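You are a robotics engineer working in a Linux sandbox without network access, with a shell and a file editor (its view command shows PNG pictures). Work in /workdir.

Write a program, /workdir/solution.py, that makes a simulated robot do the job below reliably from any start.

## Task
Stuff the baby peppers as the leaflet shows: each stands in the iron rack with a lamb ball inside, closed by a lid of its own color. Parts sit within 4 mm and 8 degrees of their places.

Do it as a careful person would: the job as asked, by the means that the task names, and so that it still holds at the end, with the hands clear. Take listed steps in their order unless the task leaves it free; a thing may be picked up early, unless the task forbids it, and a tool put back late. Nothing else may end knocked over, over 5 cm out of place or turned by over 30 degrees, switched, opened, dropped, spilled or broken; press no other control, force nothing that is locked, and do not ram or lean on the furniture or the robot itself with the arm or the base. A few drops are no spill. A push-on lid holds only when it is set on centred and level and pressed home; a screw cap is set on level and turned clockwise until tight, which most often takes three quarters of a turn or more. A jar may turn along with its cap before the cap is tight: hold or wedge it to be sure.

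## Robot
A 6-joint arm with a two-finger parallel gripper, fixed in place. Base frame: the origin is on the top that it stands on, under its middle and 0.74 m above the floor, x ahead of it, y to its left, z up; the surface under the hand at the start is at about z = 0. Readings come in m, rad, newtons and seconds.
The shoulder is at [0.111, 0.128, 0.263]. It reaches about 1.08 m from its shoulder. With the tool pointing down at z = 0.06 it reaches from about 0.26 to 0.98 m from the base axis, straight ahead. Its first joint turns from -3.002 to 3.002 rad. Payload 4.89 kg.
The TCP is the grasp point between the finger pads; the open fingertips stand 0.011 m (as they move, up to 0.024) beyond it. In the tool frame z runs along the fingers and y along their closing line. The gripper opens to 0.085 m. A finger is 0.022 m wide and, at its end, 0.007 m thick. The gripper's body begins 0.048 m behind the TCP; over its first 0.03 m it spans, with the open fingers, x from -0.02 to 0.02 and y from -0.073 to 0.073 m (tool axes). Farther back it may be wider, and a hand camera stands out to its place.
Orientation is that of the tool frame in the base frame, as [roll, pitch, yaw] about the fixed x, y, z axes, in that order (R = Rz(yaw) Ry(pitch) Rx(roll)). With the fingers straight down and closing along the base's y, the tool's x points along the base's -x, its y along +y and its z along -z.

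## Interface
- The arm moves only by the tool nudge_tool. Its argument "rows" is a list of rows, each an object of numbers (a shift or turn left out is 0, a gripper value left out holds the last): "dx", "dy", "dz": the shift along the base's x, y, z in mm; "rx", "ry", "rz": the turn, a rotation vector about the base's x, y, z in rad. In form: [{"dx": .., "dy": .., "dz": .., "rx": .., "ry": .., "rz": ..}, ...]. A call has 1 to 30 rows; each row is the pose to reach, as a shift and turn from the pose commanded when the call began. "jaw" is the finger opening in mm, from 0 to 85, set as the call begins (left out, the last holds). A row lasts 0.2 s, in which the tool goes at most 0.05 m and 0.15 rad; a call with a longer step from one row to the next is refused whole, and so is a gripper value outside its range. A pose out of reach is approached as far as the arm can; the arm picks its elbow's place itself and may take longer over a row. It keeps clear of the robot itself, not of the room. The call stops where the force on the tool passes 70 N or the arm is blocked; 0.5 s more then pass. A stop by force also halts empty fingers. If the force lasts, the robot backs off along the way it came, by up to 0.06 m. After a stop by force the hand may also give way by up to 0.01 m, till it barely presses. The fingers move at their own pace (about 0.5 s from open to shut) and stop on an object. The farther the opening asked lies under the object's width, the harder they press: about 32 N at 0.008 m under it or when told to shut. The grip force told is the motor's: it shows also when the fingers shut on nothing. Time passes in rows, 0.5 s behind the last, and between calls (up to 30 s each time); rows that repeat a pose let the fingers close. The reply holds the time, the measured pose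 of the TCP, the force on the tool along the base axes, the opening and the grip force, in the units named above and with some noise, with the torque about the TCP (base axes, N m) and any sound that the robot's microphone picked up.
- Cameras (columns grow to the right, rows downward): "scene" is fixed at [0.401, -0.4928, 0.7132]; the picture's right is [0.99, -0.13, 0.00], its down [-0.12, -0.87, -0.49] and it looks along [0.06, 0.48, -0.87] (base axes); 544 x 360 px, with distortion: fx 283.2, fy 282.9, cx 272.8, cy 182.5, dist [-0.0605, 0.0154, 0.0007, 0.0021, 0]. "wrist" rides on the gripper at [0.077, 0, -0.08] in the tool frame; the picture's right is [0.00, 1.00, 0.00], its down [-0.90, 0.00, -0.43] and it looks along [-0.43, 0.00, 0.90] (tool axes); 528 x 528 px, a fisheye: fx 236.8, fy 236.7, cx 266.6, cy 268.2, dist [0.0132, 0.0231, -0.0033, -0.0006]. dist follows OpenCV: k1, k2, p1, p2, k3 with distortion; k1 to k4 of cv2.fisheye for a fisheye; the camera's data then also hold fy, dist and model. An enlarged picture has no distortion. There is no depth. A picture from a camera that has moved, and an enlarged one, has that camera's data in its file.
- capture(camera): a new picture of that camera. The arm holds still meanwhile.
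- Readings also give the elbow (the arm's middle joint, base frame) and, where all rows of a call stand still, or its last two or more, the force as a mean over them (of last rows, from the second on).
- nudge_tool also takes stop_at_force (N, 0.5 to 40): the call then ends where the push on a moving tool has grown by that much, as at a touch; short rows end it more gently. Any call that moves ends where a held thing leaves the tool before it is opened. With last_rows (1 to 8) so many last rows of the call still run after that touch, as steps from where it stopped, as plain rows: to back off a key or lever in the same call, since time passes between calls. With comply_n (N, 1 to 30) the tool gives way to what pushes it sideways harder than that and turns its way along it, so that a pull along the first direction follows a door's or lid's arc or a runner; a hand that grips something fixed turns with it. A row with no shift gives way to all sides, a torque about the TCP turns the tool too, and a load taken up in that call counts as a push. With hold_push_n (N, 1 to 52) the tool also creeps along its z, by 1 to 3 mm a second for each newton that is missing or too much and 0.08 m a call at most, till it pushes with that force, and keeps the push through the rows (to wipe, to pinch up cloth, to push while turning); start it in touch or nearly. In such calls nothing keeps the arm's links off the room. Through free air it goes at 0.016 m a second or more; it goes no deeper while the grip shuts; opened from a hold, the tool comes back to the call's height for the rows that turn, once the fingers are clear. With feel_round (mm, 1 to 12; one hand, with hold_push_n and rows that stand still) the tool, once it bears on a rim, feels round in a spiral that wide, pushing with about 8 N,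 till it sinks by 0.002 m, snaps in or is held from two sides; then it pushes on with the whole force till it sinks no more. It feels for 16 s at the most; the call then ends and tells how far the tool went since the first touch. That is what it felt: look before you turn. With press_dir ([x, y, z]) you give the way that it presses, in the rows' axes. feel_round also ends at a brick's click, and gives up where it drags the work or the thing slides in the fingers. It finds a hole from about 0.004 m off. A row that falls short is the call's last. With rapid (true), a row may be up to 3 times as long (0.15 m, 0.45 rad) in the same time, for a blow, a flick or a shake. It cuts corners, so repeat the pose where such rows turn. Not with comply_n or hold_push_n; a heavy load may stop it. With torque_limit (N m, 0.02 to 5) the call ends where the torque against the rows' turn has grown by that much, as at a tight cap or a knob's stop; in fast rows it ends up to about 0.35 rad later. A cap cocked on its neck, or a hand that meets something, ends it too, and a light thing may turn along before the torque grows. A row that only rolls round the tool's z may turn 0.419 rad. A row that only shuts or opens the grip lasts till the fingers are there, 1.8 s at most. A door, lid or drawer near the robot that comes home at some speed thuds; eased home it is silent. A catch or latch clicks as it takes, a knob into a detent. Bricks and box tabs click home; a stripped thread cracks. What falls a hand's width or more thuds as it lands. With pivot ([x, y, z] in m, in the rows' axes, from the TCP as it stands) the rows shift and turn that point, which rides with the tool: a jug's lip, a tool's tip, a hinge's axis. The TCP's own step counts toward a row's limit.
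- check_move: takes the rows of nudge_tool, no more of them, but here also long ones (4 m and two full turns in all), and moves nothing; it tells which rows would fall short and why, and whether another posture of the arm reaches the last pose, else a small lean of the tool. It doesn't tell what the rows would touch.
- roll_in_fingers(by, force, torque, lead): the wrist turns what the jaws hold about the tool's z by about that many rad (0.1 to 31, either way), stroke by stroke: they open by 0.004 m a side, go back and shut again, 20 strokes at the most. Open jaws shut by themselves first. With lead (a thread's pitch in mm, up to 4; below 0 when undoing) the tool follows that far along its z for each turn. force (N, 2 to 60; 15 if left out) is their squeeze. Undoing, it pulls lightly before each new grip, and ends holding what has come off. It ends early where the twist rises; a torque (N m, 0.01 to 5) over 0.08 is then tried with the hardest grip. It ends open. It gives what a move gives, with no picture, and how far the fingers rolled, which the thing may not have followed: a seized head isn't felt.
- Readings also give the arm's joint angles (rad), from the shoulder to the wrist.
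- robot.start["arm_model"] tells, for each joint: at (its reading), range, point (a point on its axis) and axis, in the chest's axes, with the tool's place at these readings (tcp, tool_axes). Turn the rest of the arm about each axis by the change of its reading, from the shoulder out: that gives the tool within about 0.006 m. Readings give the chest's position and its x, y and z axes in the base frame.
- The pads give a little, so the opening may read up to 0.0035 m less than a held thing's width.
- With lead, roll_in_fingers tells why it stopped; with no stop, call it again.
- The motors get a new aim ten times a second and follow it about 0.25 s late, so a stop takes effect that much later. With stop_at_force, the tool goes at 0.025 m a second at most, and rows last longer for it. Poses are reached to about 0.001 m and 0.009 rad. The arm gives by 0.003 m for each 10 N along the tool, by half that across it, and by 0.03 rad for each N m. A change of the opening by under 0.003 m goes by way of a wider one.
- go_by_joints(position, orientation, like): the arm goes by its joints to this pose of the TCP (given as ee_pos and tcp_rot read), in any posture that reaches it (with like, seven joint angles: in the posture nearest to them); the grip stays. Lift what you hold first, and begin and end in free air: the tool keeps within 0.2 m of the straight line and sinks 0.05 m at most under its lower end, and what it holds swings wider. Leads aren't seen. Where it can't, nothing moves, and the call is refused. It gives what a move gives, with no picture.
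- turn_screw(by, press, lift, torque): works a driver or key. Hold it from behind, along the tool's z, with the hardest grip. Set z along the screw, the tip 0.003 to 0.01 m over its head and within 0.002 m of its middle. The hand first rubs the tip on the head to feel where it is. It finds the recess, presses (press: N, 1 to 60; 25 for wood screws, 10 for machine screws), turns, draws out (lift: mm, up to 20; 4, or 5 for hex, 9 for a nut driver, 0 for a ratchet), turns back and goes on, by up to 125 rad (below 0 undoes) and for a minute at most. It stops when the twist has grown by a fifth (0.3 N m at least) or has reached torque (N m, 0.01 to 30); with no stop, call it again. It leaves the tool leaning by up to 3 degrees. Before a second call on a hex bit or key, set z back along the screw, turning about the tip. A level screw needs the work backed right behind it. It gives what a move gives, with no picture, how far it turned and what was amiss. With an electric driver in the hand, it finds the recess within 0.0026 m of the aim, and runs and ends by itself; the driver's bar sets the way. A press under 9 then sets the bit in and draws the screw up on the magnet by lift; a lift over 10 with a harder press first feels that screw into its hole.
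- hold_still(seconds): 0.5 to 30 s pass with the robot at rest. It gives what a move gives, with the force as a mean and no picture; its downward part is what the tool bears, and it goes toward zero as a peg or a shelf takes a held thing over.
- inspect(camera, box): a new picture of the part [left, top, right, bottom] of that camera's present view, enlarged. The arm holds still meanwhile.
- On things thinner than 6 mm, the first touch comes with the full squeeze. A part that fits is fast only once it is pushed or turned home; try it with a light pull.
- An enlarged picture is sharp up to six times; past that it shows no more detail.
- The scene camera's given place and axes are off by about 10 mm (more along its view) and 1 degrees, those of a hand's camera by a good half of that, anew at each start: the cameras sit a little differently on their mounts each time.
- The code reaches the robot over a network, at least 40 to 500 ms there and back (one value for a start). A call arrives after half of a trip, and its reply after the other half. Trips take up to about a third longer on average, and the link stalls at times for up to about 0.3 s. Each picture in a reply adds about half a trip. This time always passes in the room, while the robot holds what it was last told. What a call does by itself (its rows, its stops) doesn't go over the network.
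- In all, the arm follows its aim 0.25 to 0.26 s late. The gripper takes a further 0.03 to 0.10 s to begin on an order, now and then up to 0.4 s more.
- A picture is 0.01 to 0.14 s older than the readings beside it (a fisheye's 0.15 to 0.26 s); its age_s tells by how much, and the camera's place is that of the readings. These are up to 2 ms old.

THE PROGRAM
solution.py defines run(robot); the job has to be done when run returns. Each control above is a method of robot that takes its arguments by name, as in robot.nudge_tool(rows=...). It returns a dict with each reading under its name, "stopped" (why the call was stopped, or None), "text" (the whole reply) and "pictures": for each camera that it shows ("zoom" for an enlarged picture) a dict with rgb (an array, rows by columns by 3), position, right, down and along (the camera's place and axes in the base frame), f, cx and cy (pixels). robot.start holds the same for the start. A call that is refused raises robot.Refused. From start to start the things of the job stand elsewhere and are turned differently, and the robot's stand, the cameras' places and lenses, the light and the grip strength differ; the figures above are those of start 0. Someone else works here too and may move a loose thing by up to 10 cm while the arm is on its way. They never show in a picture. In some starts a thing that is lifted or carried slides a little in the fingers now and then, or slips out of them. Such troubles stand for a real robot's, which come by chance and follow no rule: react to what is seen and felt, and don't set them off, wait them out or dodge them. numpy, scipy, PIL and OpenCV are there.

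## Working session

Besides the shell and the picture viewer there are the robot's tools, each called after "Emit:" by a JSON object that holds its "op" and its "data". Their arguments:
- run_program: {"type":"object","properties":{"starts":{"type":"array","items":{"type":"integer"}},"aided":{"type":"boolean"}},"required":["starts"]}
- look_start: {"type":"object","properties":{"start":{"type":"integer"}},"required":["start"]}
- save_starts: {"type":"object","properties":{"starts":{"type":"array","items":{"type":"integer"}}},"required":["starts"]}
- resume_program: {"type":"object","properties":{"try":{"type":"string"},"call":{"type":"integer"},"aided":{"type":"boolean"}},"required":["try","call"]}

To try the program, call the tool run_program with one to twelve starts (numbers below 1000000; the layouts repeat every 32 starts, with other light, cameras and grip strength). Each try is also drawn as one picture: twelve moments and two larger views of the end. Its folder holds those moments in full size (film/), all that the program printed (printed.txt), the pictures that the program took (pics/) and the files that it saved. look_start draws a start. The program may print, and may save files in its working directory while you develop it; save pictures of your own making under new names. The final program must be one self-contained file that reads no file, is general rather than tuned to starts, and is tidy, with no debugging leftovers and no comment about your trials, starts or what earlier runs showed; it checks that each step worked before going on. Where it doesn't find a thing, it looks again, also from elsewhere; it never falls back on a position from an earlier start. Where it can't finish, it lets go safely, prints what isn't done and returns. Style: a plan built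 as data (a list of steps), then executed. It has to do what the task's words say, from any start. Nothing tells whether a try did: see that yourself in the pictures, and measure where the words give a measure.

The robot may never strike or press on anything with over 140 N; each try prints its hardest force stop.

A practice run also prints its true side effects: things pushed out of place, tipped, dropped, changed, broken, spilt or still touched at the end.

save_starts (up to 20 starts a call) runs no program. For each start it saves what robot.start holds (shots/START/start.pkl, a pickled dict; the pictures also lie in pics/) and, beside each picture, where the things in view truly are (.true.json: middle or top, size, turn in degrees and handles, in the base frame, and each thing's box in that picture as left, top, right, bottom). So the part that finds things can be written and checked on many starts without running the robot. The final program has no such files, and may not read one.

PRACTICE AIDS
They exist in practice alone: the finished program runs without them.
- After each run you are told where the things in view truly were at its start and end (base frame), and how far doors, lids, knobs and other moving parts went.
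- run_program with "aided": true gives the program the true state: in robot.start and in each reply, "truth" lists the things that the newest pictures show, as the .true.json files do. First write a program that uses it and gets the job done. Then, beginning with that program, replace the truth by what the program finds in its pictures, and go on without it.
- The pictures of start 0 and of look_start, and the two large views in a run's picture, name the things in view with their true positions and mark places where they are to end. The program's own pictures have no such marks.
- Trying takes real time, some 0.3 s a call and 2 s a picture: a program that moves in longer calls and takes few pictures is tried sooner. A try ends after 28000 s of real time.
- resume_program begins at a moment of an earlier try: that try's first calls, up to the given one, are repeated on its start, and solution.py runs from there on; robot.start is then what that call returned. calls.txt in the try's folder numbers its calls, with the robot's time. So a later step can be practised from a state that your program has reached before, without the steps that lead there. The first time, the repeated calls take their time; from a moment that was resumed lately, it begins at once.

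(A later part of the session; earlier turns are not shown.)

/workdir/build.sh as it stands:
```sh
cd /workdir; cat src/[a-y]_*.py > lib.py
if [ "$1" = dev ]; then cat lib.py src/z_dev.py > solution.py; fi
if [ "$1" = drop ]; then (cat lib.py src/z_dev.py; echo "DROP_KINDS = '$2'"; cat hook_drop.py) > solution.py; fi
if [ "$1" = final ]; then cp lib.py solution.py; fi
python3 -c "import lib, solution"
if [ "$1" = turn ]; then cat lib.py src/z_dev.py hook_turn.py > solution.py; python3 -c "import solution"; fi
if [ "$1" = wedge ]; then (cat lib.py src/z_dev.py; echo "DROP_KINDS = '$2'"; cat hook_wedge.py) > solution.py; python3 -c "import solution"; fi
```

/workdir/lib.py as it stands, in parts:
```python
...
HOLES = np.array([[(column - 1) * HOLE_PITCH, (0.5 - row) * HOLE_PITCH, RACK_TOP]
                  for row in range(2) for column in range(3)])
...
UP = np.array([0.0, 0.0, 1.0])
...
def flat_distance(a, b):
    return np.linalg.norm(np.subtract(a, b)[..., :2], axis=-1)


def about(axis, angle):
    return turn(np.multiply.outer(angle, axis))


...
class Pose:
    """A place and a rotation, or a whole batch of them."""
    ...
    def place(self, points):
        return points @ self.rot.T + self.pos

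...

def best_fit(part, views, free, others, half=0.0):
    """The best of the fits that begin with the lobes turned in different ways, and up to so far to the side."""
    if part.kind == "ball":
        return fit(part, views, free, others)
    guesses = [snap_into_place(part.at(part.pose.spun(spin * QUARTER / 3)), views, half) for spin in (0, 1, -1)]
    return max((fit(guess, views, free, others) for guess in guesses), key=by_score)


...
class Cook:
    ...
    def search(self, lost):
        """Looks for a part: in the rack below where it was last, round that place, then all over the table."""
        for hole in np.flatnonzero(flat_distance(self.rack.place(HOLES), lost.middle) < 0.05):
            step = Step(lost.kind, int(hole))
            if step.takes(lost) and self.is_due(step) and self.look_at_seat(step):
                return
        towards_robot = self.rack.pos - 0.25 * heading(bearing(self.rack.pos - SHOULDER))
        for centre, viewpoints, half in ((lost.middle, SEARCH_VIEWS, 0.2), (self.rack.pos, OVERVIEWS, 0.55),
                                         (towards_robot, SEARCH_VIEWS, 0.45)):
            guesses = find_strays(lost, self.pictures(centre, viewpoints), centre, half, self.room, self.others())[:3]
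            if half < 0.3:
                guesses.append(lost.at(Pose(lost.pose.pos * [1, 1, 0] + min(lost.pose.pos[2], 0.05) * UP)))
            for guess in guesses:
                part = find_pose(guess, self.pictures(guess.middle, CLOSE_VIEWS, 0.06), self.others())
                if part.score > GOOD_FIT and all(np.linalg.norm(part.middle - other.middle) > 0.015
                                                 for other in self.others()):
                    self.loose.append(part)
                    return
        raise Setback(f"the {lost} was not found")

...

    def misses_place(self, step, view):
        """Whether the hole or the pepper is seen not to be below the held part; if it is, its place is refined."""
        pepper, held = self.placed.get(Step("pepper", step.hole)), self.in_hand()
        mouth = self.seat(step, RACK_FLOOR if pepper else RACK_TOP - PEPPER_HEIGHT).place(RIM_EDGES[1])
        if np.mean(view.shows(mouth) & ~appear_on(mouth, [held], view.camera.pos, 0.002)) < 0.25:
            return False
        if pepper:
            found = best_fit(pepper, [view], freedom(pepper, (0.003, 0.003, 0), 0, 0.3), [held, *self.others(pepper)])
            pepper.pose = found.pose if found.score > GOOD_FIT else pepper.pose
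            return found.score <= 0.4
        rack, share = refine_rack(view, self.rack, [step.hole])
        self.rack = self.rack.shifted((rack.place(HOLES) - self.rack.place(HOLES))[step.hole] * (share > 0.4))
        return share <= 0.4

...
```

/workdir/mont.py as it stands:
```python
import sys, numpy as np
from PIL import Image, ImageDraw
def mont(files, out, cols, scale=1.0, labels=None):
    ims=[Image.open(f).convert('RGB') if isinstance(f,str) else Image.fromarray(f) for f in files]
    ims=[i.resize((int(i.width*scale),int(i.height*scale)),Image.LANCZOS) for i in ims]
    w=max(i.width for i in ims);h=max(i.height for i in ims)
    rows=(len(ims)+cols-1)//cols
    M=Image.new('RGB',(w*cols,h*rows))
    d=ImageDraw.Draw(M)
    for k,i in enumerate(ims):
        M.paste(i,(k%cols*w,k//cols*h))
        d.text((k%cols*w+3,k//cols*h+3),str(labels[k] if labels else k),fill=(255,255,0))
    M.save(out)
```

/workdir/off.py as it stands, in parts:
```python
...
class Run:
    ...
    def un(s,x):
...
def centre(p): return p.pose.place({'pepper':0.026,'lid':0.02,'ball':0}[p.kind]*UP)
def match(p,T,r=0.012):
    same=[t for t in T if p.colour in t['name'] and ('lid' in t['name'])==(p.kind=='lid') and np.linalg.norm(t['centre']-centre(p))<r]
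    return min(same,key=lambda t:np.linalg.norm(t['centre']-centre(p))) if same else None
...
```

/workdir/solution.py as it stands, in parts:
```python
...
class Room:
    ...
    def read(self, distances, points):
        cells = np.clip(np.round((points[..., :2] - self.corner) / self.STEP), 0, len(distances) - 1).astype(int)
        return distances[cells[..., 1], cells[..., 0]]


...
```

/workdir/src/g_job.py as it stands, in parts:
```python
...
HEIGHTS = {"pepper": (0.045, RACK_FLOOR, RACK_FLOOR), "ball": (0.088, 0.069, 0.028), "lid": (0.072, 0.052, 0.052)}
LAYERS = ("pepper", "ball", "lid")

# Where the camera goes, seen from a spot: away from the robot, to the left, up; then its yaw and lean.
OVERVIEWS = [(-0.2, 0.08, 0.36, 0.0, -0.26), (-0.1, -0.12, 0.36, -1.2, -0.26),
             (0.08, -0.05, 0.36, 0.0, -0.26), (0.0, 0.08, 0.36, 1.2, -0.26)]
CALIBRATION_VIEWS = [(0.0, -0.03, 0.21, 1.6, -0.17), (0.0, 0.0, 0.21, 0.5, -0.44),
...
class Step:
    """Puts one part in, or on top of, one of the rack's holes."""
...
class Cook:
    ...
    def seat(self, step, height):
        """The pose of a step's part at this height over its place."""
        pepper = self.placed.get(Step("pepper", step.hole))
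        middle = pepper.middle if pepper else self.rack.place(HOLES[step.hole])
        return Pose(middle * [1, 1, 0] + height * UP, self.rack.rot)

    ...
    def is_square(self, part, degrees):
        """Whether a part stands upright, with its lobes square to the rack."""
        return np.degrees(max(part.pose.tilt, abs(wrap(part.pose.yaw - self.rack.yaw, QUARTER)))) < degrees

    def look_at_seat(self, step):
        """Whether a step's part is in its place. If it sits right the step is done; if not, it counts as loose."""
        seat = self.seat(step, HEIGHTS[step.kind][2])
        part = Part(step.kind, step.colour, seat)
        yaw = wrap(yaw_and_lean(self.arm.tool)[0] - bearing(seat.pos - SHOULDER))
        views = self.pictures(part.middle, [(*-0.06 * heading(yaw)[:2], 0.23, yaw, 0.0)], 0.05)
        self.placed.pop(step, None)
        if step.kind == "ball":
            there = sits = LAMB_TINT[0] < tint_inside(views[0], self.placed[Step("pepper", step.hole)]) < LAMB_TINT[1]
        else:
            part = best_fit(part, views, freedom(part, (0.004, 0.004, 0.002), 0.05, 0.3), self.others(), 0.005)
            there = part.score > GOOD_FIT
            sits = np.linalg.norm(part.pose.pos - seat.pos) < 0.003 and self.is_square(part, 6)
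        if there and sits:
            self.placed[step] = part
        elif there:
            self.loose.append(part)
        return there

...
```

View /workdir/v/b.png

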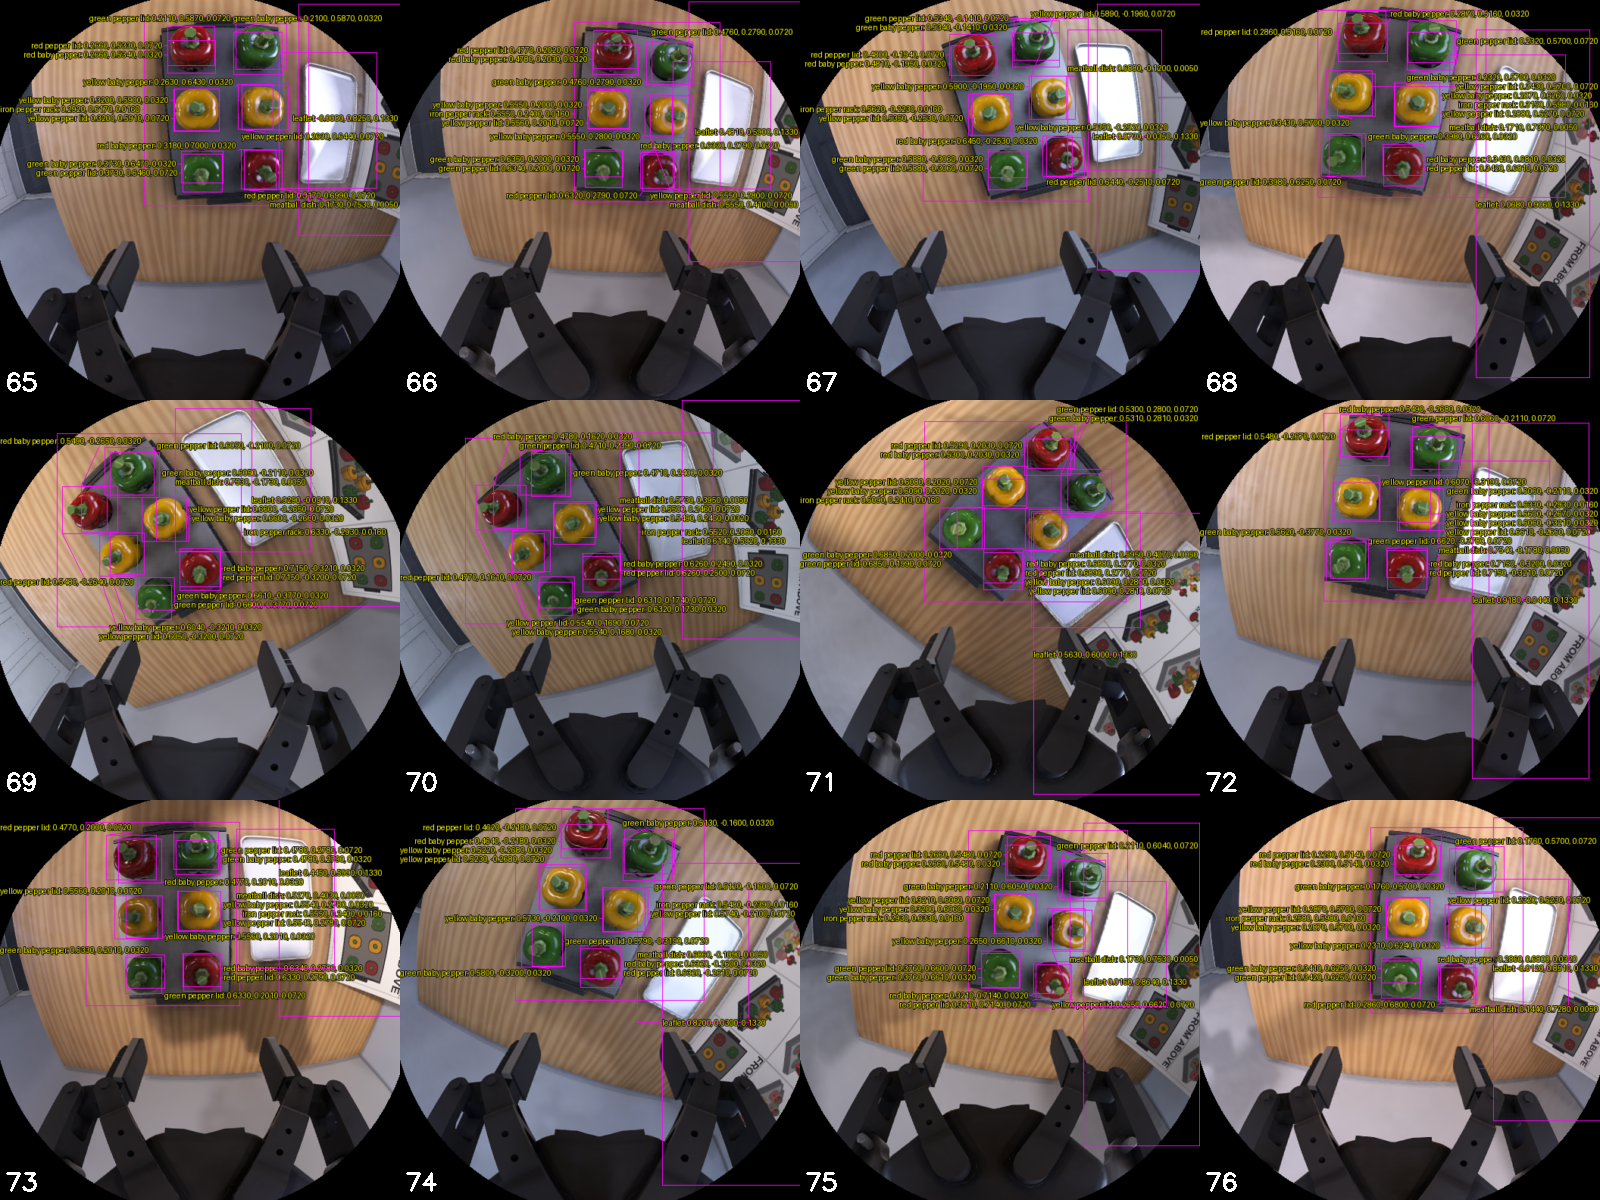

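Emit:
{"op": "run_program", "data": {"starts": [77,78,79,80,81,82,83,84,85,86,87,96]}}

```text
start 77: the program ran to its end; ended at 579 s after 316 calls; force stops 0; side effects: none; picture: runs/026_start77/film.png
truly, at the start (base frame, m): iron pepper rack middle [0.329, 0.668, 0.016], turned 45.0 degrees; red baby pepper middle [0.172, 0.568, 0.026], turned -147.0 degrees; lamb ball middle [0.171, 0.711, 0.02], turned -135.0 degrees; red pepper lid middle [0.444, 0.95, 0.02], turned -146.0 degrees; yellow baby pepper middle [-0.015, 0.61, 0.026], turned -63.0 degrees; lamb ball middle [0.216, 0.756, 0.02], turned -85.0 degrees; yellow pepper lid middle [0.613, 0.645, 0.02], turned -49.0 degrees; green baby pepper middle [0.292, 0.413, 0.026], turned 135.0 degrees; lamb ball middle [0.3, 0.834, 0.016], turned -39.0 degrees; green pepper lid middle [0.5, 0.876, 0.02], turned 147.0 degrees; green baby pepper middle [0.086, 0.647, 0.026], turned -116.0 degrees; lamb ball middle [0.134, 0.748, 0.02], turned 15.0 degrees; green pepper lid middle [0.511, 0.769, 0.02], turned -111.0 degrees; yellow baby pepper middle [0.365, 0.512, 0.026], turned -141.0 degrees; lamb ball middle [0.212, 0.84, 0.02], turned -38.0 degrees; yellow pepper lid middle [0.352, 0.878, 0.02], turned 54.0 degrees
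truly, at the end (base frame, m): iron pepper rack middle [0.329, 0.668, 0.016], turned 45.0 degrees; red baby pepper middle [0.357, 0.751, 0.032], turned -135.0 degrees; red pepper lid middle [0.356, 0.751, 0.072], turned -134.0 degrees; yellow baby pepper middle [0.302, 0.695, 0.032], turned -45.0 degrees; yellow pepper lid middle [0.357, 0.641, 0.072], turned 46.0 degrees; green baby pepper middle [0.412, 0.696, 0.032], turned 134.0 degrees; green pepper lid middle [0.412, 0.696, 0.072], turned 135.0 degrees; green baby pepper middle [0.246, 0.641, 0.032], turned -138.0 degrees; green pepper lid middle [0.247, 0.641, 0.072], turned -137.0 degrees; yellow baby pepper middle [0.357, 0.641, 0.032], turned -131.0 degrees; yellow pepper lid middle [0.302, 0.695, 0.072], turned 46.0 degrees; red baby pepper middle [0.301, 0.585, 0.032], turned 45.0 degrees; red pepper lid middle [0.302, 0.585, 0.072], turned -135.0 degrees; meatball dish middle [0.198, 0.774, 0.005], turned 45.0 degrees; leaflet middle [0.075, 0.911, 0.133], turned 44.0 degrees
All six peppers are stuffed and closed.

start 78: the program ran to its end; ended at 629 s after 364 calls; force stops 0; side effects: none; picture: runs/026_start78/film.png
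truly, at the start (base frame, m): iron pepper rack middle [0.329, 0.668, 0.016], turned 45.0 degrees; red baby pepper middle [0.191, 0.543, 0.026], turned 162.0 degrees; lamb ball middle [0.182, 0.725, 0.02], turned -135.0 degrees; red pepper lid middle [0.422, 0.949, 0.02], turned -117.0 degrees; yellow baby pepper middle [0.011, 0.661, 0.026], turned -129.0 degrees; lamb ball middle [0.227, 0.77, 0.02], turned -85.0 degrees; yellow pepper lid middle [0.575, 0.677, 0.02], turned -85.0 degrees; green baby pepper middle [0.209, 0.367, 0.026], turned 96.0 degrees; lamb ball middle [0.272, 0.815, 0.02], turned -35.0 degrees; green pepper lid middle [0.514, 0.898, 0.02], turned -5.0 degrees; green baby pepper middle [0.059, 0.583, 0.026], turned 82.0 degrees; lamb ball middle [0.081, 0.704, 0.016], turned 117.0 degrees; green pepper lid middle [0.446, 0.829, 0.02], turned 18.0 degrees; yellow baby pepper middle [0.326, 0.416, 0.026], turned 91.0 degrees; lamb ball middle [0.19, 0.807, 0.02], turned 65.0 degrees; yellow pepper lid middle [0.346, 0.871, 0.02], turned -166.0 degrees
truly, at the end (base frame, m): iron pepper rack middle [0.329, 0.668, 0.016], turned 45.0 degrees; red baby pepper middle [0.357, 0.751, 0.032], turned 136.0 degrees; red pepper lid middle [0.357, 0.75, 0.072], turned -136.0 degrees; yellow baby pepper middle [0.357, 0.64, 0.032], turned 135.0 degrees; yellow pepper lid middle [0.358, 0.64, 0.072], turned -46.0 degrees; green baby pepper middle [0.246, 0.64, 0.032], turned 135.0 degrees; green pepper lid middle [0.412, 0.696, 0.072], turned -45.0 degrees; green baby pepper middle [0.412, 0.696, 0.032], turned 135.0 degrees; green pepper lid middle [0.247, 0.64, 0.072], turned 47.0 degrees; yellow baby pepper middle [0.301, 0.696, 0.032], turned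 135.0 degrees; yellow pepper lid middle [0.3, 0.696, 0.072], turned -134.0 degrees; red baby pepper middle [0.302, 0.586, 0.032], turned 45.0 degrees; red pepper lid middle [0.301, 0.586, 0.072], turned -45.0 degrees; meatball dish middle [0.204, 0.783, 0.005], turned 45.0 degrees; leaflet middle [0.064, 0.921, 0.133], turned 46.0 degrees
yellow pepper at hole 2: it does not sit right
green pepper at hole 1: it does not sit right
All six peppers are stuffed and closed.

start 79: the program ran to its end; ended at 681 s after 333 calls; force stops 0; side effects: none; picture: runs/026_start79/film.png
truly, at the start (base frame, m): iron pepper rack middle [0.562, -0.223, 0.016], turned -45.0 degrees; red baby pepper middle [0.455, -0.055, 0.026], turned 130.0 degrees; lamb ball middle [0.633, -0.103, 0.02], turned 139.0 degrees; red pepper lid middle [0.854, -0.324, 0.02], turned 132.0 degrees; yellow baby pepper middle [0.598, 0.109, 0.026], turned -105.0 degrees; lamb ball middle [0.682, -0.145, 0.02], turned -171.0 degrees; yellow pepper lid middle [0.464, -0.415, 0.02], turned 144.0 degrees; green baby pepper middle [0.218, -0.047, 0.026], turned -57.0 degrees; lamb ball middle [0.73, -0.187, 0.02], turned -121.0 degrees; green pepper lid middle [0.779, -0.39, 0.02], turned 144.0 degrees; green baby pepper middle [0.509, 0.0, 0.026], turned -114.0 degrees; lamb ball middle [0.574, 0.033, 0.016], turned -24.0 degrees; green pepper lid middle [0.689, -0.365, 0.02], turned -77.0 degrees; yellow baby pepper middle [0.394, -0.3, 0.026], turned -115.0 degrees; lamb ball middle [0.692, -0.067, 0.02], turned 103.0 degrees; yellow pepper lid middle [0.796, -0.256, 0.02], turned -4.0 degrees
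truly, at the end (base frame, m): iron pepper rack middle [0.562, -0.223, 0.016], turned -45.0 degrees; red baby pepper middle [0.646, -0.25, 0.032], turned 135.0 degrees; red pepper lid middle [0.646, -0.25, 0.072], turned 134.0 degrees; yellow baby pepper middle [0.589, -0.195, 0.032], turned -136.0 degrees; yellow pepper lid middle [0.536, -0.251, 0.072], turned -135.0 degrees; green baby pepper middle [0.534, -0.141, 0.032], turned -45.0 degrees; green pepper lid middle [0.589, -0.305, 0.072], turned 135.0 degrees; green baby pepper middle [0.589, -0.305, 0.032], turned -134.0 degrees; green pepper lid middle [0.535, -0.141, 0.072], turned -45.0 degrees; yellow baby pepper middle [0.535, -0.251, 0.032], turned -135.0 degrees; yellow pepper lid middle [0.59, -0.196, 0.072], turned -45.0 degrees; red baby pepper middle [0.479, -0.196, 0.032], turned -46.0 degrees; red pepper lid middle [0.478, -0.195, 0.072], turned 136.0 degrees; meatball dish middle [0.699, -0.125, 0.005], turned -41.0 degrees; leaflet middle [0.866, -0.02, 0.133], turned -49.0 degrees
All six peppers are stuffed and closed.

start 80: the program ran to its end; ended at 602 s after 328 calls; force stops 0; side effects: none; picture: runs/026_start80/film.png
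truly, at the start (base frame, m): iron pepper rack middle [0.597, -0.326, 0.016], turned -47.0 degrees; red baby pepper middle [0.488, -0.147, 0.026], turned 131.0 degrees; lamb ball middle [0.689, -0.146, 0.02], turned 135.0 degrees; red pepper lid middle [0.972, -0.364, 0.02], turned -151.0 degrees; yellow baby pepper middle [0.608, 0.026, 0.026], turned -22.0 degrees; lamb ball middle [0.735, -0.192, 0.02], turned -175.0 degrees; yellow pepper lid middle [0.773, -0.424, 0.02], turned -78.0 degrees; green baby pepper middle [0.298, -0.287, 0.026], turned -95.0 degrees; lamb ball middle [0.78, -0.237, 0.02], turned -125.0 degrees; green pepper lid middle [0.856, -0.479, 0.02], turned -98.0 degrees; green baby pepper middle [0.591, -0.128, 0.026], turned -133.0 degrees; lamb ball middle [0.677, -0.038, 0.016], turned 133.0 degrees; green pepper lid middle [0.841, -0.365, 0.02], turned 63.0 degrees; yellow baby pepper middle [0.372, -0.204, 0.026], turned 133.0 degrees; lamb ball middle [0.771, -0.155, 0.02], turned -25.0 degrees; yellow pepper lid middle [0.889, -0.293, 0.02], turned -155.0 degrees
truly, at the end (base frame, m): iron pepper rack middle [0.597, -0.326, 0.016], turned -47.0 degrees; red baby pepper middle [0.679, -0.356, 0.032], turned 133.0 degrees; red pepper lid middle [0.679, -0.355, 0.072], turned 133.0 degrees; yellow baby pepper middle [0.626, -0.299, 0.032], turned 43.0 degrees; yellow pepper lid middle [0.569, -0.353, 0.072], turned -47.0 degrees; green baby pepper middle [0.573, -0.241, 0.032], turned -48.0 degrees; green pepper lid middle [0.621, -0.409, 0.072], turned -138.0 degrees; green baby pepper middle [0.621, -0.41, 0.032], turned -138.0 degrees; green pepper lid middle [0.573, -0.241, 0.072], turned 44.0 degrees; yellow baby pepper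 middle [0.569, -0.353, 0.032], turned 133.0 degrees; yellow pepper lid middle [0.627, -0.3, 0.072], turned -137.0 degrees; red baby pepper middle [0.516, -0.297, 0.032], turned 44.0 degrees; red pepper lid middle [0.516, -0.296, 0.072], turned 42.0 degrees; meatball dish middle [0.753, -0.173, 0.005], turned -45.0 degrees; leaflet middle [0.871, -0.01, 0.133], turned -43.0 degrees
lamb ball at hole 4: it is not where it was
All six peppers are stuffed and closed.

start 81: the program ran to its end; ended at 586 s after 350 calls; force stops 0; side effects: none; picture: runs/026_start81/film.png
truly, at the start (base frame, m): iron pepper rack middle [0.597, 0.222, 0.016], turned 8.0 degrees; red baby pepper middle [0.4, 0.262, 0.026], turned -157.0 degrees; lamb ball middle [0.547, 0.372, 0.02], turned -179.0 degrees; red pepper lid middle [0.882, 0.378, 0.02], turned 90.0 degrees; yellow baby pepper middle [0.308, 0.363, 0.026], turned 13.0 degrees; lamb ball middle [0.611, 0.373, 0.02], turned -129.0 degrees; yellow pepper lid middle [0.811, 0.143, 0.02], turned -103.0 degrees; green baby pepper middle [0.259, 0.099, 0.026], turned 168.0 degrees; lamb ball middle [0.675, 0.375, 0.02], turned -79.0 degrees; green pepper lid middle [0.883, 0.249, 0.02], turned -82.0 degrees; green baby pepper middle [0.394, 0.36, 0.026], turned -97.0 degrees; lamb ball middle [0.546, 0.424, 0.02], turned -29.0 degrees; green pepper lid middle [0.794, 0.308, 0.02], turned -2.0 degrees; yellow baby pepper middle [0.369, 0.173, 0.026], turned 176.0 degrees; lamb ball middle [0.61, 0.425, 0.02], turned 21.0 degrees; yellow pepper lid middle [0.78, 0.398, 0.02], turned 79.0 degrees
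truly, at the end (base frame, m): iron pepper rack middle [0.597, 0.222, 0.016], turned 8.0 degrees; red baby pepper middle [0.67, 0.271, 0.032], turned -172.0 degrees; red pepper lid middle [0.669, 0.271, 0.072], turned 99.0 degrees; yellow baby pepper middle [0.592, 0.26, 0.032], turned 8.0 degrees; yellow pepper lid middle [0.602, 0.183, 0.072], turned -82.0 degrees; green baby pepper middle [0.516, 0.252, 0.032], turned -173.0 degrees; green pepper lid middle [0.68, 0.194, 0.072], turned -82.0 degrees; green baby pepper middle [0.68, 0.193, 0.032], turned -172.0 degrees; green pepper lid middle [0.515, 0.252, 0.072], turned 9.0 degrees; yellow baby pepper middle [0.602, 0.182, 0.032], turned -176.0 degrees; yellow pepper lid middle [0.593, 0.26, 0.072], turned 98.0 degrees; red baby pepper middle [0.525, 0.173, 0.032], turned 98.0 degrees; red pepper lid middle [0.525, 0.175, 0.072], turned 96.0 degrees; meatball dish middle [0.61, 0.399, 0.005], turned 1.0 degrees; leaflet middle [0.624, 0.604, 0.133], turned -4.0 degrees
red pepper at hole 3: it is not where it was
All six peppers are stuffed and closed.

start 82: the program ran to its end; ended at 565 s after 348 calls; force stops 0; side effects: none; picture: runs/026_start82/film.png
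truly, at the start (base frame, m): iron pepper rack middle [0.655, 0.24, 0.016], turned 0.0 degrees; red baby pepper middle [0.459, 0.31, 0.026], turned -180.0 degrees; lamb ball middle [0.591, 0.384, 0.02], turned 180.0 degrees; red pepper lid middle [0.879, 0.421, 0.02], turned -112.0 degrees; yellow baby pepper middle [0.371, 0.466, 0.026], turned 132.0 degrees; lamb ball middle [0.655, 0.384, 0.02], turned -130.0 degrees; yellow pepper lid middle [0.796, 0.094, 0.02], turned 172.0 degrees; green baby pepper middle [0.326, 0.087, 0.026], turned 124.0 degrees; lamb ball middle [0.719, 0.384, 0.02], turned -80.0 degrees; green pepper lid middle [0.935, 0.267, 0.02], turned -88.0 degrees; green baby pepper middle [0.357, 0.373, 0.026], turned -180.0 degrees; lamb ball middle [0.572, 0.448, 0.02], turned 126.0 degrees; green pepper lid middle [0.84, 0.303, 0.02], turned -8.0 degrees; yellow baby pepper middle [0.432, 0.209, 0.026], turned -60.0 degrees; lamb ball middle [0.655, 0.436, 0.02], turned 20.0 degrees; yellow pepper lid middle [0.797, 0.378, 0.02], turned 93.0 degrees
truly, at the end (base frame, m): iron pepper rack middle [0.655, 0.24, 0.016], turned 0.0 degrees; red baby pepper middle [0.734, 0.277, 0.032], turned -180.0 degrees; red pepper lid middle [0.734, 0.275, 0.072], turned -89.0 degrees; yellow baby pepper middle [0.654, 0.278, 0.032], turned 89.0 degrees; yellow pepper lid middle [0.655, 0.202, 0.072], turned -179.0 degrees; green baby pepper middle [0.576, 0.279, 0.032], turned 180.0 degrees; green pepper lid middle [0.731, 0.199, 0.072], turned -90.0 degrees; green baby pepper middle [0.732, 0.199, 0.032], turned -178.0 degrees; green pepper lid middle [0.575, 0.278, 0.072], turned 0.0 degrees; yellow baby pepper middle [0.655, 0.201, 0.032], turned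 -90.0 degrees; yellow pepper lid middle [0.655, 0.278, 0.072], turned 90.0 degrees; red baby pepper middle [0.576, 0.199, 0.032], turned 1.0 degrees; red pepper lid middle [0.575, 0.2, 0.072], turned -178.0 degrees; meatball dish middle [0.655, 0.41, 0.005], turned 0.0 degrees; leaflet middle [0.669, 0.604, 0.133], turned 1.0 degrees
All six peppers are stuffed and closed.

start 83: the program ran to its end; ended at 649 s after 332 calls; force stops 0; side effects: none; picture: runs/026_start83/film.png
truly, at the start (base frame, m): iron pepper rack middle [0.552, -0.234, 0.016], turned -52.0 degrees; red baby pepper middle [0.372, -0.093, 0.026], turned 128.0 degrees; lamb ball middle [0.619, -0.076, 0.02], turned 135.0 degrees; red pepper lid middle [0.857, -0.326, 0.02], turned 5.0 degrees; yellow baby pepper middle [0.579, 0.074, 0.026], turned 138.0 degrees; lamb ball middle [0.664, -0.121, 0.02], turned -175.0 degrees; yellow pepper lid middle [0.656, -0.414, 0.02], turned -83.0 degrees; green baby pepper middle [0.268, -0.09, 0.026], turned 134.0 degrees; lamb ball middle [0.79, -0.175, 0.016], turned -112.0 degrees; green pepper lid middle [0.799, -0.402, 0.02], turned -173.0 degrees; green baby pepper middle [0.471, 0.034, 0.026], turned -130.0 degrees; lamb ball middle [0.655, -0.039, 0.02], turned -75.0 degrees; green pepper lid middle [0.723, -0.348, 0.02], turned -87.0 degrees; yellow baby pepper middle [0.322, -0.231, 0.026], turned -20.0 degrees; lamb ball middle [0.701, -0.084, 0.02], turned -25.0 degrees; yellow pepper lid middle [0.834, -0.229, 0.02], turned 52.0 degrees
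truly, at the end (base frame, m): iron pepper rack middle [0.552, -0.234, 0.016], turned -52.0 degrees; red baby pepper middle [0.631, -0.272, 0.032], turned 128.0 degrees; red pepper lid middle [0.63, -0.272, 0.072], turned 39.0 degrees; yellow baby pepper middle [0.52, -0.258, 0.032], turned 128.0 degrees; yellow pepper lid middle [0.521, -0.258, 0.072], turned -53.0 degrees; green baby pepper middle [0.535, -0.148, 0.032], turned 126.0 degrees; green pepper lid middle [0.569, -0.32, 0.072], turned -142.0 degrees; green baby pepper middle [0.57, -0.32, 0.032], turned -142.0 degrees; green pepper lid middle [0.535, -0.149, 0.072], turned -52.0 degrees; yellow baby pepper middle [0.582, -0.209, 0.032], turned 38.0 degrees; yellow pepper lid middle [0.582, -0.209, 0.072], turned 38.0 degrees; red baby pepper middle [0.474, -0.198, 0.032], turned -49.0 degrees; red pepper lid middle [0.474, -0.198, 0.072], turned 38.0 degrees; meatball dish middle [0.682, -0.103, 0.005], turned -45.0 degrees; leaflet middle [0.861, 0.018, 0.133], turned -45.0 degrees
green pepper at hole 1: it is not where it was
All six peppers are stuffed and closed.

start 84: the program ran to its end; ended at 679 s after 339 calls; force stops 0; side effects: none; picture: runs/026_start84/film.png
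truly, at the start (base frame, m): iron pepper rack middle [0.636, -0.29, 0.016], turned -47.0 degrees; red baby pepper middle [0.486, -0.148, 0.026], turned 139.0 degrees; lamb ball middle [0.689, -0.146, 0.02], turned 135.0 degrees; red pepper lid middle [0.94, -0.412, 0.02], turned -102.0 degrees; yellow baby pepper middle [0.577, 0.035, 0.026], turned -164.0 degrees; lamb ball middle [0.735, -0.192, 0.02], turned -175.0 degrees; yellow pepper lid middle [0.734, -0.475, 0.02], turned 45.0 degrees; green baby pepper middle [0.337, -0.197, 0.026], turned 5.0 degrees; lamb ball middle [0.78, -0.237, 0.02], turned -125.0 degrees; green pepper lid middle [0.873, -0.474, 0.02], turned -156.0 degrees; green baby pepper middle [0.581, -0.07, 0.026], turned -143.0 degrees; lamb ball middle [0.637, -0.115, 0.016], turned -116.0 degrees; green pepper lid middle [0.829, -0.378, 0.02], turned -62.0 degrees; yellow baby pepper middle [0.405, -0.326, 0.026], turned -2.0 degrees; lamb ball middle [0.771, -0.155, 0.02], turned -25.0 degrees; yellow pepper lid middle [0.877, -0.288, 0.02], turned -46.0 degrees
truly, at the end (base frame, m): iron pepper rack middle [0.636, -0.29, 0.016], turned -47.0 degrees; red baby pepper middle [0.717, -0.321, 0.032], turned 133.0 degrees; red pepper lid middle [0.717, -0.32, 0.072], turned -137.0 degrees; yellow baby pepper middle [0.608, -0.317, 0.032], turned -137.0 degrees; yellow pepper lid middle [0.608, -0.316, 0.072], turned 43.0 degrees; green baby pepper middle [0.61, -0.206, 0.032], turned -47.0 degrees; green pepper lid middle [0.66, -0.373, 0.072], turned -137.0 degrees; green baby pepper middle [0.661, -0.374, 0.032], turned -137.0 degrees; green pepper lid middle [0.611, -0.206, 0.072], turned -47.0 degrees; yellow baby pepper middle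 [0.664, -0.264, 0.032], turned 43.0 degrees; yellow pepper lid middle [0.664, -0.263, 0.072], turned -47.0 degrees; red baby pepper middle [0.554, -0.26, 0.032], turned -47.0 degrees; red pepper lid middle [0.554, -0.259, 0.072], turned 44.0 degrees; meatball dish middle [0.753, -0.173, 0.005], turned -45.0 degrees; leaflet middle [0.874, -0.047, 0.133], turned -44.0 degrees
red pepper at hole 3: it is not where it was
All six peppers are stuffed and closed.

start 85: the program ran to its end; ended at 584 s after 324 calls; force stops 0; side effects: none; picture: runs/026_start85/film.png
truly, at the start (base frame, m): iron pepper rack middle [0.605, -0.319, 0.016], turned -42.0 degrees; red baby pepper middle [0.505, -0.128, 0.026], turned 139.0 degrees; lamb ball middle [0.679, -0.161, 0.02], turned 134.0 degrees; red pepper lid middle [0.947, -0.373, 0.02], turned 137.0 degrees; yellow baby pepper middle [0.565, 0.032, 0.026], turned 110.0 degrees; lamb ball middle [0.723, -0.206, 0.02], turned -176.0 degrees; yellow pepper lid middle [0.711, -0.494, 0.02], turned 170.0 degrees; green baby pepper middle [0.378, -0.3, 0.026], turned -9.0 degrees; lamb ball middle [0.768, -0.252, 0.02], turned -126.0 degrees; green pepper lid middle [0.861, -0.458, 0.02], turned -44.0 degrees; green baby pepper middle [0.622, -0.059, 0.026], turned 107.0 degrees; lamb ball middle [0.716, -0.124, 0.02], turned -76.0 degrees; green pepper lid middle [0.796, -0.409, 0.02], turned -45.0 degrees; yellow baby pepper middle [0.403, -0.194, 0.026], turned -97.0 degrees; lamb ball middle [0.766, -0.156, 0.02], turned -147.0 degrees; yellow pepper lid middle [0.829, -0.33, 0.02], turned -71.0 degrees
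truly, at the end (base frame, m): iron pepper rack middle [0.605, -0.319, 0.016], turned -42.0 degrees; red baby pepper middle [0.689, -0.343, 0.032], turned 138.0 degrees; red pepper lid middle [0.689, -0.344, 0.072], turned 139.0 degrees; yellow baby pepper middle [0.63, -0.29, 0.032], turned 48.0 degrees; yellow pepper lid middle [0.578, -0.348, 0.072], turned 138.0 degrees; green baby pepper middle [0.637, -0.401, 0.032], turned 49.0 degrees; green pepper lid middle [0.635, -0.401, 0.072], turned -41.0 degrees; green baby pepper middle [0.574, -0.239, 0.032], turned 48.0 degrees; green pepper lid middle [0.572, -0.239, 0.072], turned -42.0 degrees; yellow baby pepper middle [0.579, -0.348, 0.032], turned -132.0 degrees; yellow pepper lid middle [0.629, -0.29, 0.072], turned -42.0 degrees; red baby pepper middle [0.521, -0.297, 0.032], turned -42.0 degrees; red pepper lid middle [0.521, -0.297, 0.072], turned 49.0 degrees; meatball dish middle [0.742, -0.188, 0.005], turned -46.0 degrees; leaflet middle [0.878, -0.021, 0.133], turned -39.0 degrees
All six peppers are stuffed and closed.

start 86: the program ran to its end; ended at 577 s after 349 calls; force stops 0; side effects: none; picture: runs/026_start86/film.png
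truly, at the start (base frame, m): iron pepper rack middle [0.28, 0.633, 0.016], turned 45.0 degrees; red baby pepper middle [0.174, 0.481, 0.026], turned -150.0 degrees; lamb ball middle [0.146, 0.689, 0.02], turned -135.0 degrees; yellow baby pepper middle [0.009, 0.663, 0.026], turned -109.0 degrees; lamb ball middle [0.2, 0.725, 0.02], turned 32.0 degrees; yellow pepper lid middle [0.464, 0.621, 0.02], turned -73.0 degrees; green baby pepper middle [0.254, 0.26, 0.026], turned 39.0 degrees; lamb ball middle [0.237, 0.78, 0.02], turned -35.0 degrees; green pepper lid middle [0.466, 0.847, 0.02], turned 146.0 degrees; green baby pepper middle [0.034, 0.574, 0.026], turned -46.0 degrees; lamb ball middle [0.11, 0.726, 0.02], turned 15.0 degrees; green pepper lid middle [0.423, 0.754, 0.02], turned 24.0 degrees; yellow baby pepper middle [0.223, 0.417, 0.026], turned -13.0 degrees; lamb ball middle [0.155, 0.771, 0.02], turned 65.0 degrees; yellow pepper lid middle [0.37, 0.876, 0.02], turned -69.0 degrees; red baby pepper middle [0.068, 0.392, 0.026], turned 29.0 degrees
truly, at the end (base frame, m): iron pepper rack middle [0.28, 0.633, 0.016], turned 45.0 degrees; red baby pepper middle [0.307, 0.716, 0.032], turned 135.0 degrees; red pepper lid middle [0.307, 0.715, 0.072], turned 136.0 degrees; yellow baby pepper middle [0.252, 0.66, 0.032], turned -134.0 degrees; yellow pepper lid middle [0.307, 0.607, 0.072], turned -45.0 degrees; green baby pepper middle [0.197, 0.605, 0.032], turned -43.0 degrees; green pepper lid middle [0.362, 0.66, 0.072], turned 134.0 degrees; green baby pepper middle [0.363, 0.661, 0.032], turned -44.0 degrees; green pepper lid middle [0.197, 0.606, 0.072], turned 48.0 degrees; yellow baby pepper middle [0.307, 0.607, 0.032], turned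 -45.0 degrees; yellow pepper lid middle [0.252, 0.661, 0.072], turned -45.0 degrees; red baby pepper middle [0.252, 0.55, 0.032], turned 46.0 degrees; red pepper lid middle [0.252, 0.549, 0.072], turned 136.0 degrees; meatball dish middle [0.173, 0.753, 0.005], turned 45.0 degrees; leaflet middle [0.056, 0.927, 0.133], turned 43.0 degrees
red pepper at hole 3: it is not where it was
All six peppers are stuffed and closed.

start 87: the program ran to its end; ended at 566 s after 331 calls; force stops 0; side effects: none; picture: runs/026_start87/film.png
truly, at the start (base frame, m): iron pepper rack middle [0.24, -0.655, 0.016], turned -90.0 degrees; red baby pepper middle [0.253, -0.466, 0.026], turned -115.0 degrees; lamb ball middle [0.384, -0.591, 0.02], turned 90.0 degrees; red pepper lid middle [0.404, -0.922, 0.02], turned -42.0 degrees; yellow baby pepper middle [0.442, -0.388, 0.026], turned 124.0 degrees; lamb ball middle [0.37, -0.661, 0.02], turned 77.0 degrees; yellow pepper lid middle [0.032, -0.752, 0.02], turned -51.0 degrees; green baby pepper middle [0.173, -0.378, 0.026], turned 51.0 degrees; lamb ball middle [0.384, -0.719, 0.02], turned -170.0 degrees; green pepper lid middle [0.18, -0.839, 0.02], turned 175.0 degrees; green baby pepper middle [0.336, -0.468, 0.026], turned -19.0 degrees; lamb ball middle [0.443, -0.467, 0.016], turned 67.0 degrees; green pepper lid middle [0.262, -0.877, 0.02], turned -82.0 degrees; yellow baby pepper middle [-0.038, -0.591, 0.026], turned 158.0 degrees; lamb ball middle [0.436, -0.655, 0.02], turned -70.0 degrees; yellow pepper lid middle [0.383, -0.811, 0.02], turned 172.0 degrees
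truly, at the end (base frame, m): iron pepper rack middle [0.24, -0.655, 0.016], turned -90.0 degrees; red baby pepper middle [0.28, -0.733, 0.032], turned -89.0 degrees; red pepper lid middle [0.28, -0.734, 0.072], turned -89.0 degrees; yellow baby pepper middle [0.278, -0.655, 0.032], turned 93.0 degrees; yellow pepper lid middle [0.202, -0.655, 0.072], turned 0.0 degrees; green baby pepper middle [0.279, -0.578, 0.032], turned 90.0 degrees; green pepper lid middle [0.278, -0.578, 0.072], turned 179.0 degrees; green baby pepper middle [0.201, -0.735, 0.032], turned -90.0 degrees; green pepper lid middle [0.201, -0.734, 0.072], turned -92.0 degrees; yellow baby pepper middle [0.202, -0.654, 0.032], turned -179.0 degrees; yellow pepper lid middle [0.277, -0.656, 0.072], turned -179.0 degrees; red baby pepper middle [0.2, -0.577, 0.032], turned 1.0 degrees; red pepper lid middle [0.2, -0.577, 0.072], turned -89.0 degrees; meatball dish middle [0.41, -0.655, 0.005], turned -90.0 degrees; leaflet middle [0.593, -0.645, 0.133], turned -89.0 degrees
All six peppers are stuffed and closed.

start 96: the program ran to its end; ended at 536 s after 315 calls; force stops 0; side effects: none; picture: runs/026_start96/film.png
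truly, at the start (base frame, m): iron pepper rack middle [0.562, -0.223, 0.016], turned -45.0 degrees; red baby pepper middle [0.403, -0.106, 0.026], turned -45.0 degrees; lamb ball middle [0.643, -0.095, 0.02], turned 130.0 degrees; red pepper lid middle [0.844, -0.351, 0.02], turned 142.0 degrees; yellow baby pepper middle [0.503, 0.124, 0.026], turned 30.0 degrees; lamb ball middle [0.684, -0.144, 0.02], turned -180.0 degrees; yellow pepper lid middle [0.497, -0.46, 0.02], turned -163.0 degrees; green baby pepper middle [0.201, -0.117, 0.026], turned -67.0 degrees; lamb ball middle [0.726, -0.193, 0.02], turned -130.0 degrees; green pepper lid middle [0.774, -0.39, 0.02], turned -46.0 degrees; green baby pepper middle [0.503, -0.027, 0.026], turned -139.0 degrees; lamb ball middle [0.561, 0.065, 0.016], turned -43.0 degrees; green pepper lid middle [0.725, -0.336, 0.02], turned -46.0 degrees; yellow baby pepper middle [0.299, -0.158, 0.026], turned -31.0 degrees; lamb ball middle [0.724, -0.11, 0.02], turned -30.0 degrees; yellow pepper lid middle [0.786, -0.259, 0.02], turned -22.0 degrees
truly, at the end (base frame, m): iron pepper rack middle [0.562, -0.223, 0.016], turned -45.0 degrees; red baby pepper middle [0.644, -0.251, 0.032], turned -45.0 degrees; red pepper lid middle [0.643, -0.25, 0.072], turned 134.0 degrees; yellow baby pepper middle [0.589, -0.195, 0.032], turned 44.0 degrees; yellow pepper lid middle [0.536, -0.249, 0.072], turned -44.0 degrees; green baby pepper middle [0.535, -0.14, 0.032], turned -135.0 degrees; green pepper lid middle [0.589, -0.306, 0.072], turned -44.0 degrees; green baby pepper middle [0.589, -0.306, 0.032], turned -135.0 degrees; green pepper lid middle [0.535, -0.14, 0.072], turned -45.0 degrees; yellow baby pepper middle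 [0.535, -0.25, 0.032], turned -45.0 degrees; yellow pepper lid middle [0.59, -0.195, 0.072], turned -45.0 degrees; red baby pepper middle [0.48, -0.194, 0.032], turned -45.0 degrees; red pepper lid middle [0.481, -0.194, 0.072], turned -45.0 degrees; meatball dish middle [0.704, -0.127, 0.005], turned -50.0 degrees; leaflet middle [0.788, 0.057, 0.133], turned -43.0 degrees
All six peppers are stuffed and closed.
```

```bash
cd /workdir && cat > t31.py <<'E'
from off import *
import collections
np.set_printoptions(precision=2,suppress=True)
S=collections.defaultdict(list)
for d in sorted(glob.glob('runs/01[3-8]*/')+glob.glob('runs/02[0-4]*/')):
    try: r=Run(d)
    except Exception: continue
    ns=[n for n in sorted(r.pics) if r.pics[n]['truth']]
    if not ns: continue
    rk=[t for n in ns for t in r.pics[n]['truth'] if 'rack' in t['name']]
    if np.linalg.norm(np.subtract(rk[0]['centre'],rk[-1]['centre']))>0.0005: continue
    H=Pose(np.array(rk[0]['centre']),about(UP,np.radians(rk[0]['yaw']))).place(HOLES)
    first={}
    for e in r.log:
        if e['f']!='best_fit' or e['caller'] not in('look_at_seat','misses_place'): continue
        p=r.un(e['result']); T=r.pics[e['call']]['truth']; t=match(p,T,0.008)
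        if t is None or p.score<0.5: continue
        c=np.array(t['centre']); h=flat_distance(H,c).argmin(); v=r.un(e['args'][1])[0] if 0 else None
        tool=r.un(e['args'][1][0][3]); guess=r.un(e['args'][0])
        off=1000*(c-H[h])[:2]
        if np.linalg.norm(off)>7: continue
        key=(p.kind,e['caller'])
        S[key+('true-hole',)].append(off); S[key+('seen-true',)].append(1000*(centre(p)-c)[:2])
        if key==('pepper','look_at_seat'): first[h]=c; S[key+('myhole-hole',)].append(1000*(guess.pose.pos-H[h])[:2]); S[key+('true-myhole',)].append(1000*(c-guess.pose.pos)[:2])
        if key==('pepper','misses_place') and h in first: S[key+('drift',)].append(1000*(c-first[h])[:2])
        if p.kind=='lid':
            pp=[np.array(u['centre']) for u in T if 'baby' in u['name'] and flat_distance(u['centre'],c)<0.01]
            if pp: S[key+('true-pepper',)].append(1000*(c-pp[0])[:2]); S[key+('aim-pepper',)].append(1000*(guess.pose.pos-pp[0])[:2]); S[key+('true-aim',)].append(1000*(c-guess.pose.pos)[:2])
            if pp and h in first: S[key+('pepperdrift',)].append(1000*(pp[0]-first[h])[:2])
for k,v in sorted(S.items()):
    n=np.linalg.norm(v,axis=1); print(k,len(v),'pct 50/90/99/max',np.percentile(n,[50,90,99,100]))
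print(r.pics[ns[-1]]['truth'][0])
E
python3 t31.py
```

```text
('lid', 'look_at_seat', 'aim-pepper') 440 pct 50/90/99/max [0.69 1.22 1.97 2.07]
('lid', 'look_at_seat', 'pepperdrift') 440 pct 50/90/99/max [0.   1.41 3.   4.24]
('lid', 'look_at_seat', 'seen-true') 477 pct 50/90/99/max [0.62 1.04 1.62 4.79]
('lid', 'look_at_seat', 'true-aim') 440 pct 50/90/99/max [0.83 1.55 2.04 3.6 ]
('lid', 'look_at_seat', 'true-hole') 477 pct 50/90/99/max [1.52 2.41 3.49 3.6 ]
('lid', 'look_at_seat', 'true-pepper') 440 pct 50/90/99/max [1.   1.41 2.24 3.16]
('pepper', 'look_at_seat', 'myhole-hole') 241 pct 50/90/99/max [0.55 1.07 1.68 2.23]
('pepper', 'look_at_seat', 'seen-true') 241 pct 50/90/99/max [0.57 1.04 1.5  1.72]
('pepper', 'look_at_seat', 'true-hole') 241 pct 50/90/99/max [0.84 1.78 2.74 3.02]
('pepper', 'look_at_seat', 'true-myhole') 241 pct 50/90/99/max [0.83 1.54 2.25 2.55]
('pepper', 'misses_place', 'drift') 266 pct 50/90/99/max [0.   1.   1.41 2.24]
('pepper', 'misses_place', 'seen-true') 266 pct 50/90/99/max [0.65 1.17 1.47 1.79]
('pepper', 'misses_place', 'true-hole') 266 pct 50/90/99/max [1.   2.   3.   3.02]
{'name': 'iron pepper rack', 'centre': [0.562, -0.223, 0.016], 'size': [0.27, 0.168, 0.032], 'yaw': -45.0, 'tilt': 0, 'foot_top_z': [0.0, 0.032]}
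```

```bash
cd /workdir && cp solution.py v/solution_run026.py && python3 - <<'E'
p='src/g_job.py'; s=open(p).read()
def rep(old,new):
    global s
    assert s.count(old)==1,old
    s=s.replace(old,new)
rep('''        """The pose of a step's part at this height over its place."""
        pepper = self.placed.get(Step("pepper", step.hole))
        middle = pepper.middle if pepper else self.rack.place(HOLES[step.hole])
''','''        """The pose of a step's part at this height over its place."""
        hole, pepper = self.rack.place(HOLES[step.hole]), self.placed.get(Step("pepper", step.hole))
        middle = hole + FOLLOWS_PEPPER[step.kind] * (pepper.middle - hole) if pepper else hole
''')
rep('''LAYERS = ("pepper", "ball", "lid")
''','''LAYERS = ("pepper", "ball", "lid")

# A pepper has some play in its hole: how far a part's place goes from the hole's middle towards the pepper's.
FOLLOWS_PEPPER = {"pepper": 0.0, "ball": 1.0, "lid": 0.5}
''')
rep('''            sits = np.linalg.norm(part.pose.pos - seat.pos) < 0.003 and self.is_square(part, 6)
''','''            off = np.linalg.norm(part.pose.pos - seat.pos), flat_distance(part.middle, self.rack.place(HOLES[step.hole]))
            sits = max(off) < 0.003 and self.is_square(part, 6)
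''')
s=s.replace('''            off = np.linalg.norm(part.pose.pos - seat.pos), flat_distance(part.middle, self.rack.place(HOLES[step.hole]))
            sits = max(off) < 0.003 and''','''            off_hole = flat_distance(part.middle, self.rack.place(HOLES[step.hole]))
            sits = max(off_hole, np.linalg.norm(part.pose.pos - seat.pos)) < 0.003 and''')
open(p,'w').write(s)
E
sh build.sh final; awk 'length>120' solution.py; diff v/solution_run026.py solution.py
```

```text
964a965,967
> # A pepper has some play in its hole: how far a part's place goes from the hole's middle towards the pepper's.
> FOLLOWS_PEPPER = {"pepper": 0.0, "ball": 1.0, "lid": 0.5}
> 
1230,1231c1233,1234
<         pepper = self.placed.get(Step("pepper", step.hole))
<         middle = pepper.middle if pepper else self.rack.place(HOLES[step.hole])
---
>         hole, pepper = self.rack.place(HOLES[step.hole]), self.placed.get(Step("pepper", step.hole))
>         middle = hole + FOLLOWS_PEPPER[step.kind] * (pepper.middle - hole) if pepper else hole
1354c1357,1358
<             sits = np.linalg.norm(part.pose.pos - seat.pos) < 0.003 and self.is_square(part, 6)
---
>             off_hole = flat_distance(part.middle, self.rack.place(HOLES[step.hole]))
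>             sits = max(off_hole, np.linalg.norm(part.pose.pos - seat.pos)) < 0.003 and self.is_square(part, 6)
```

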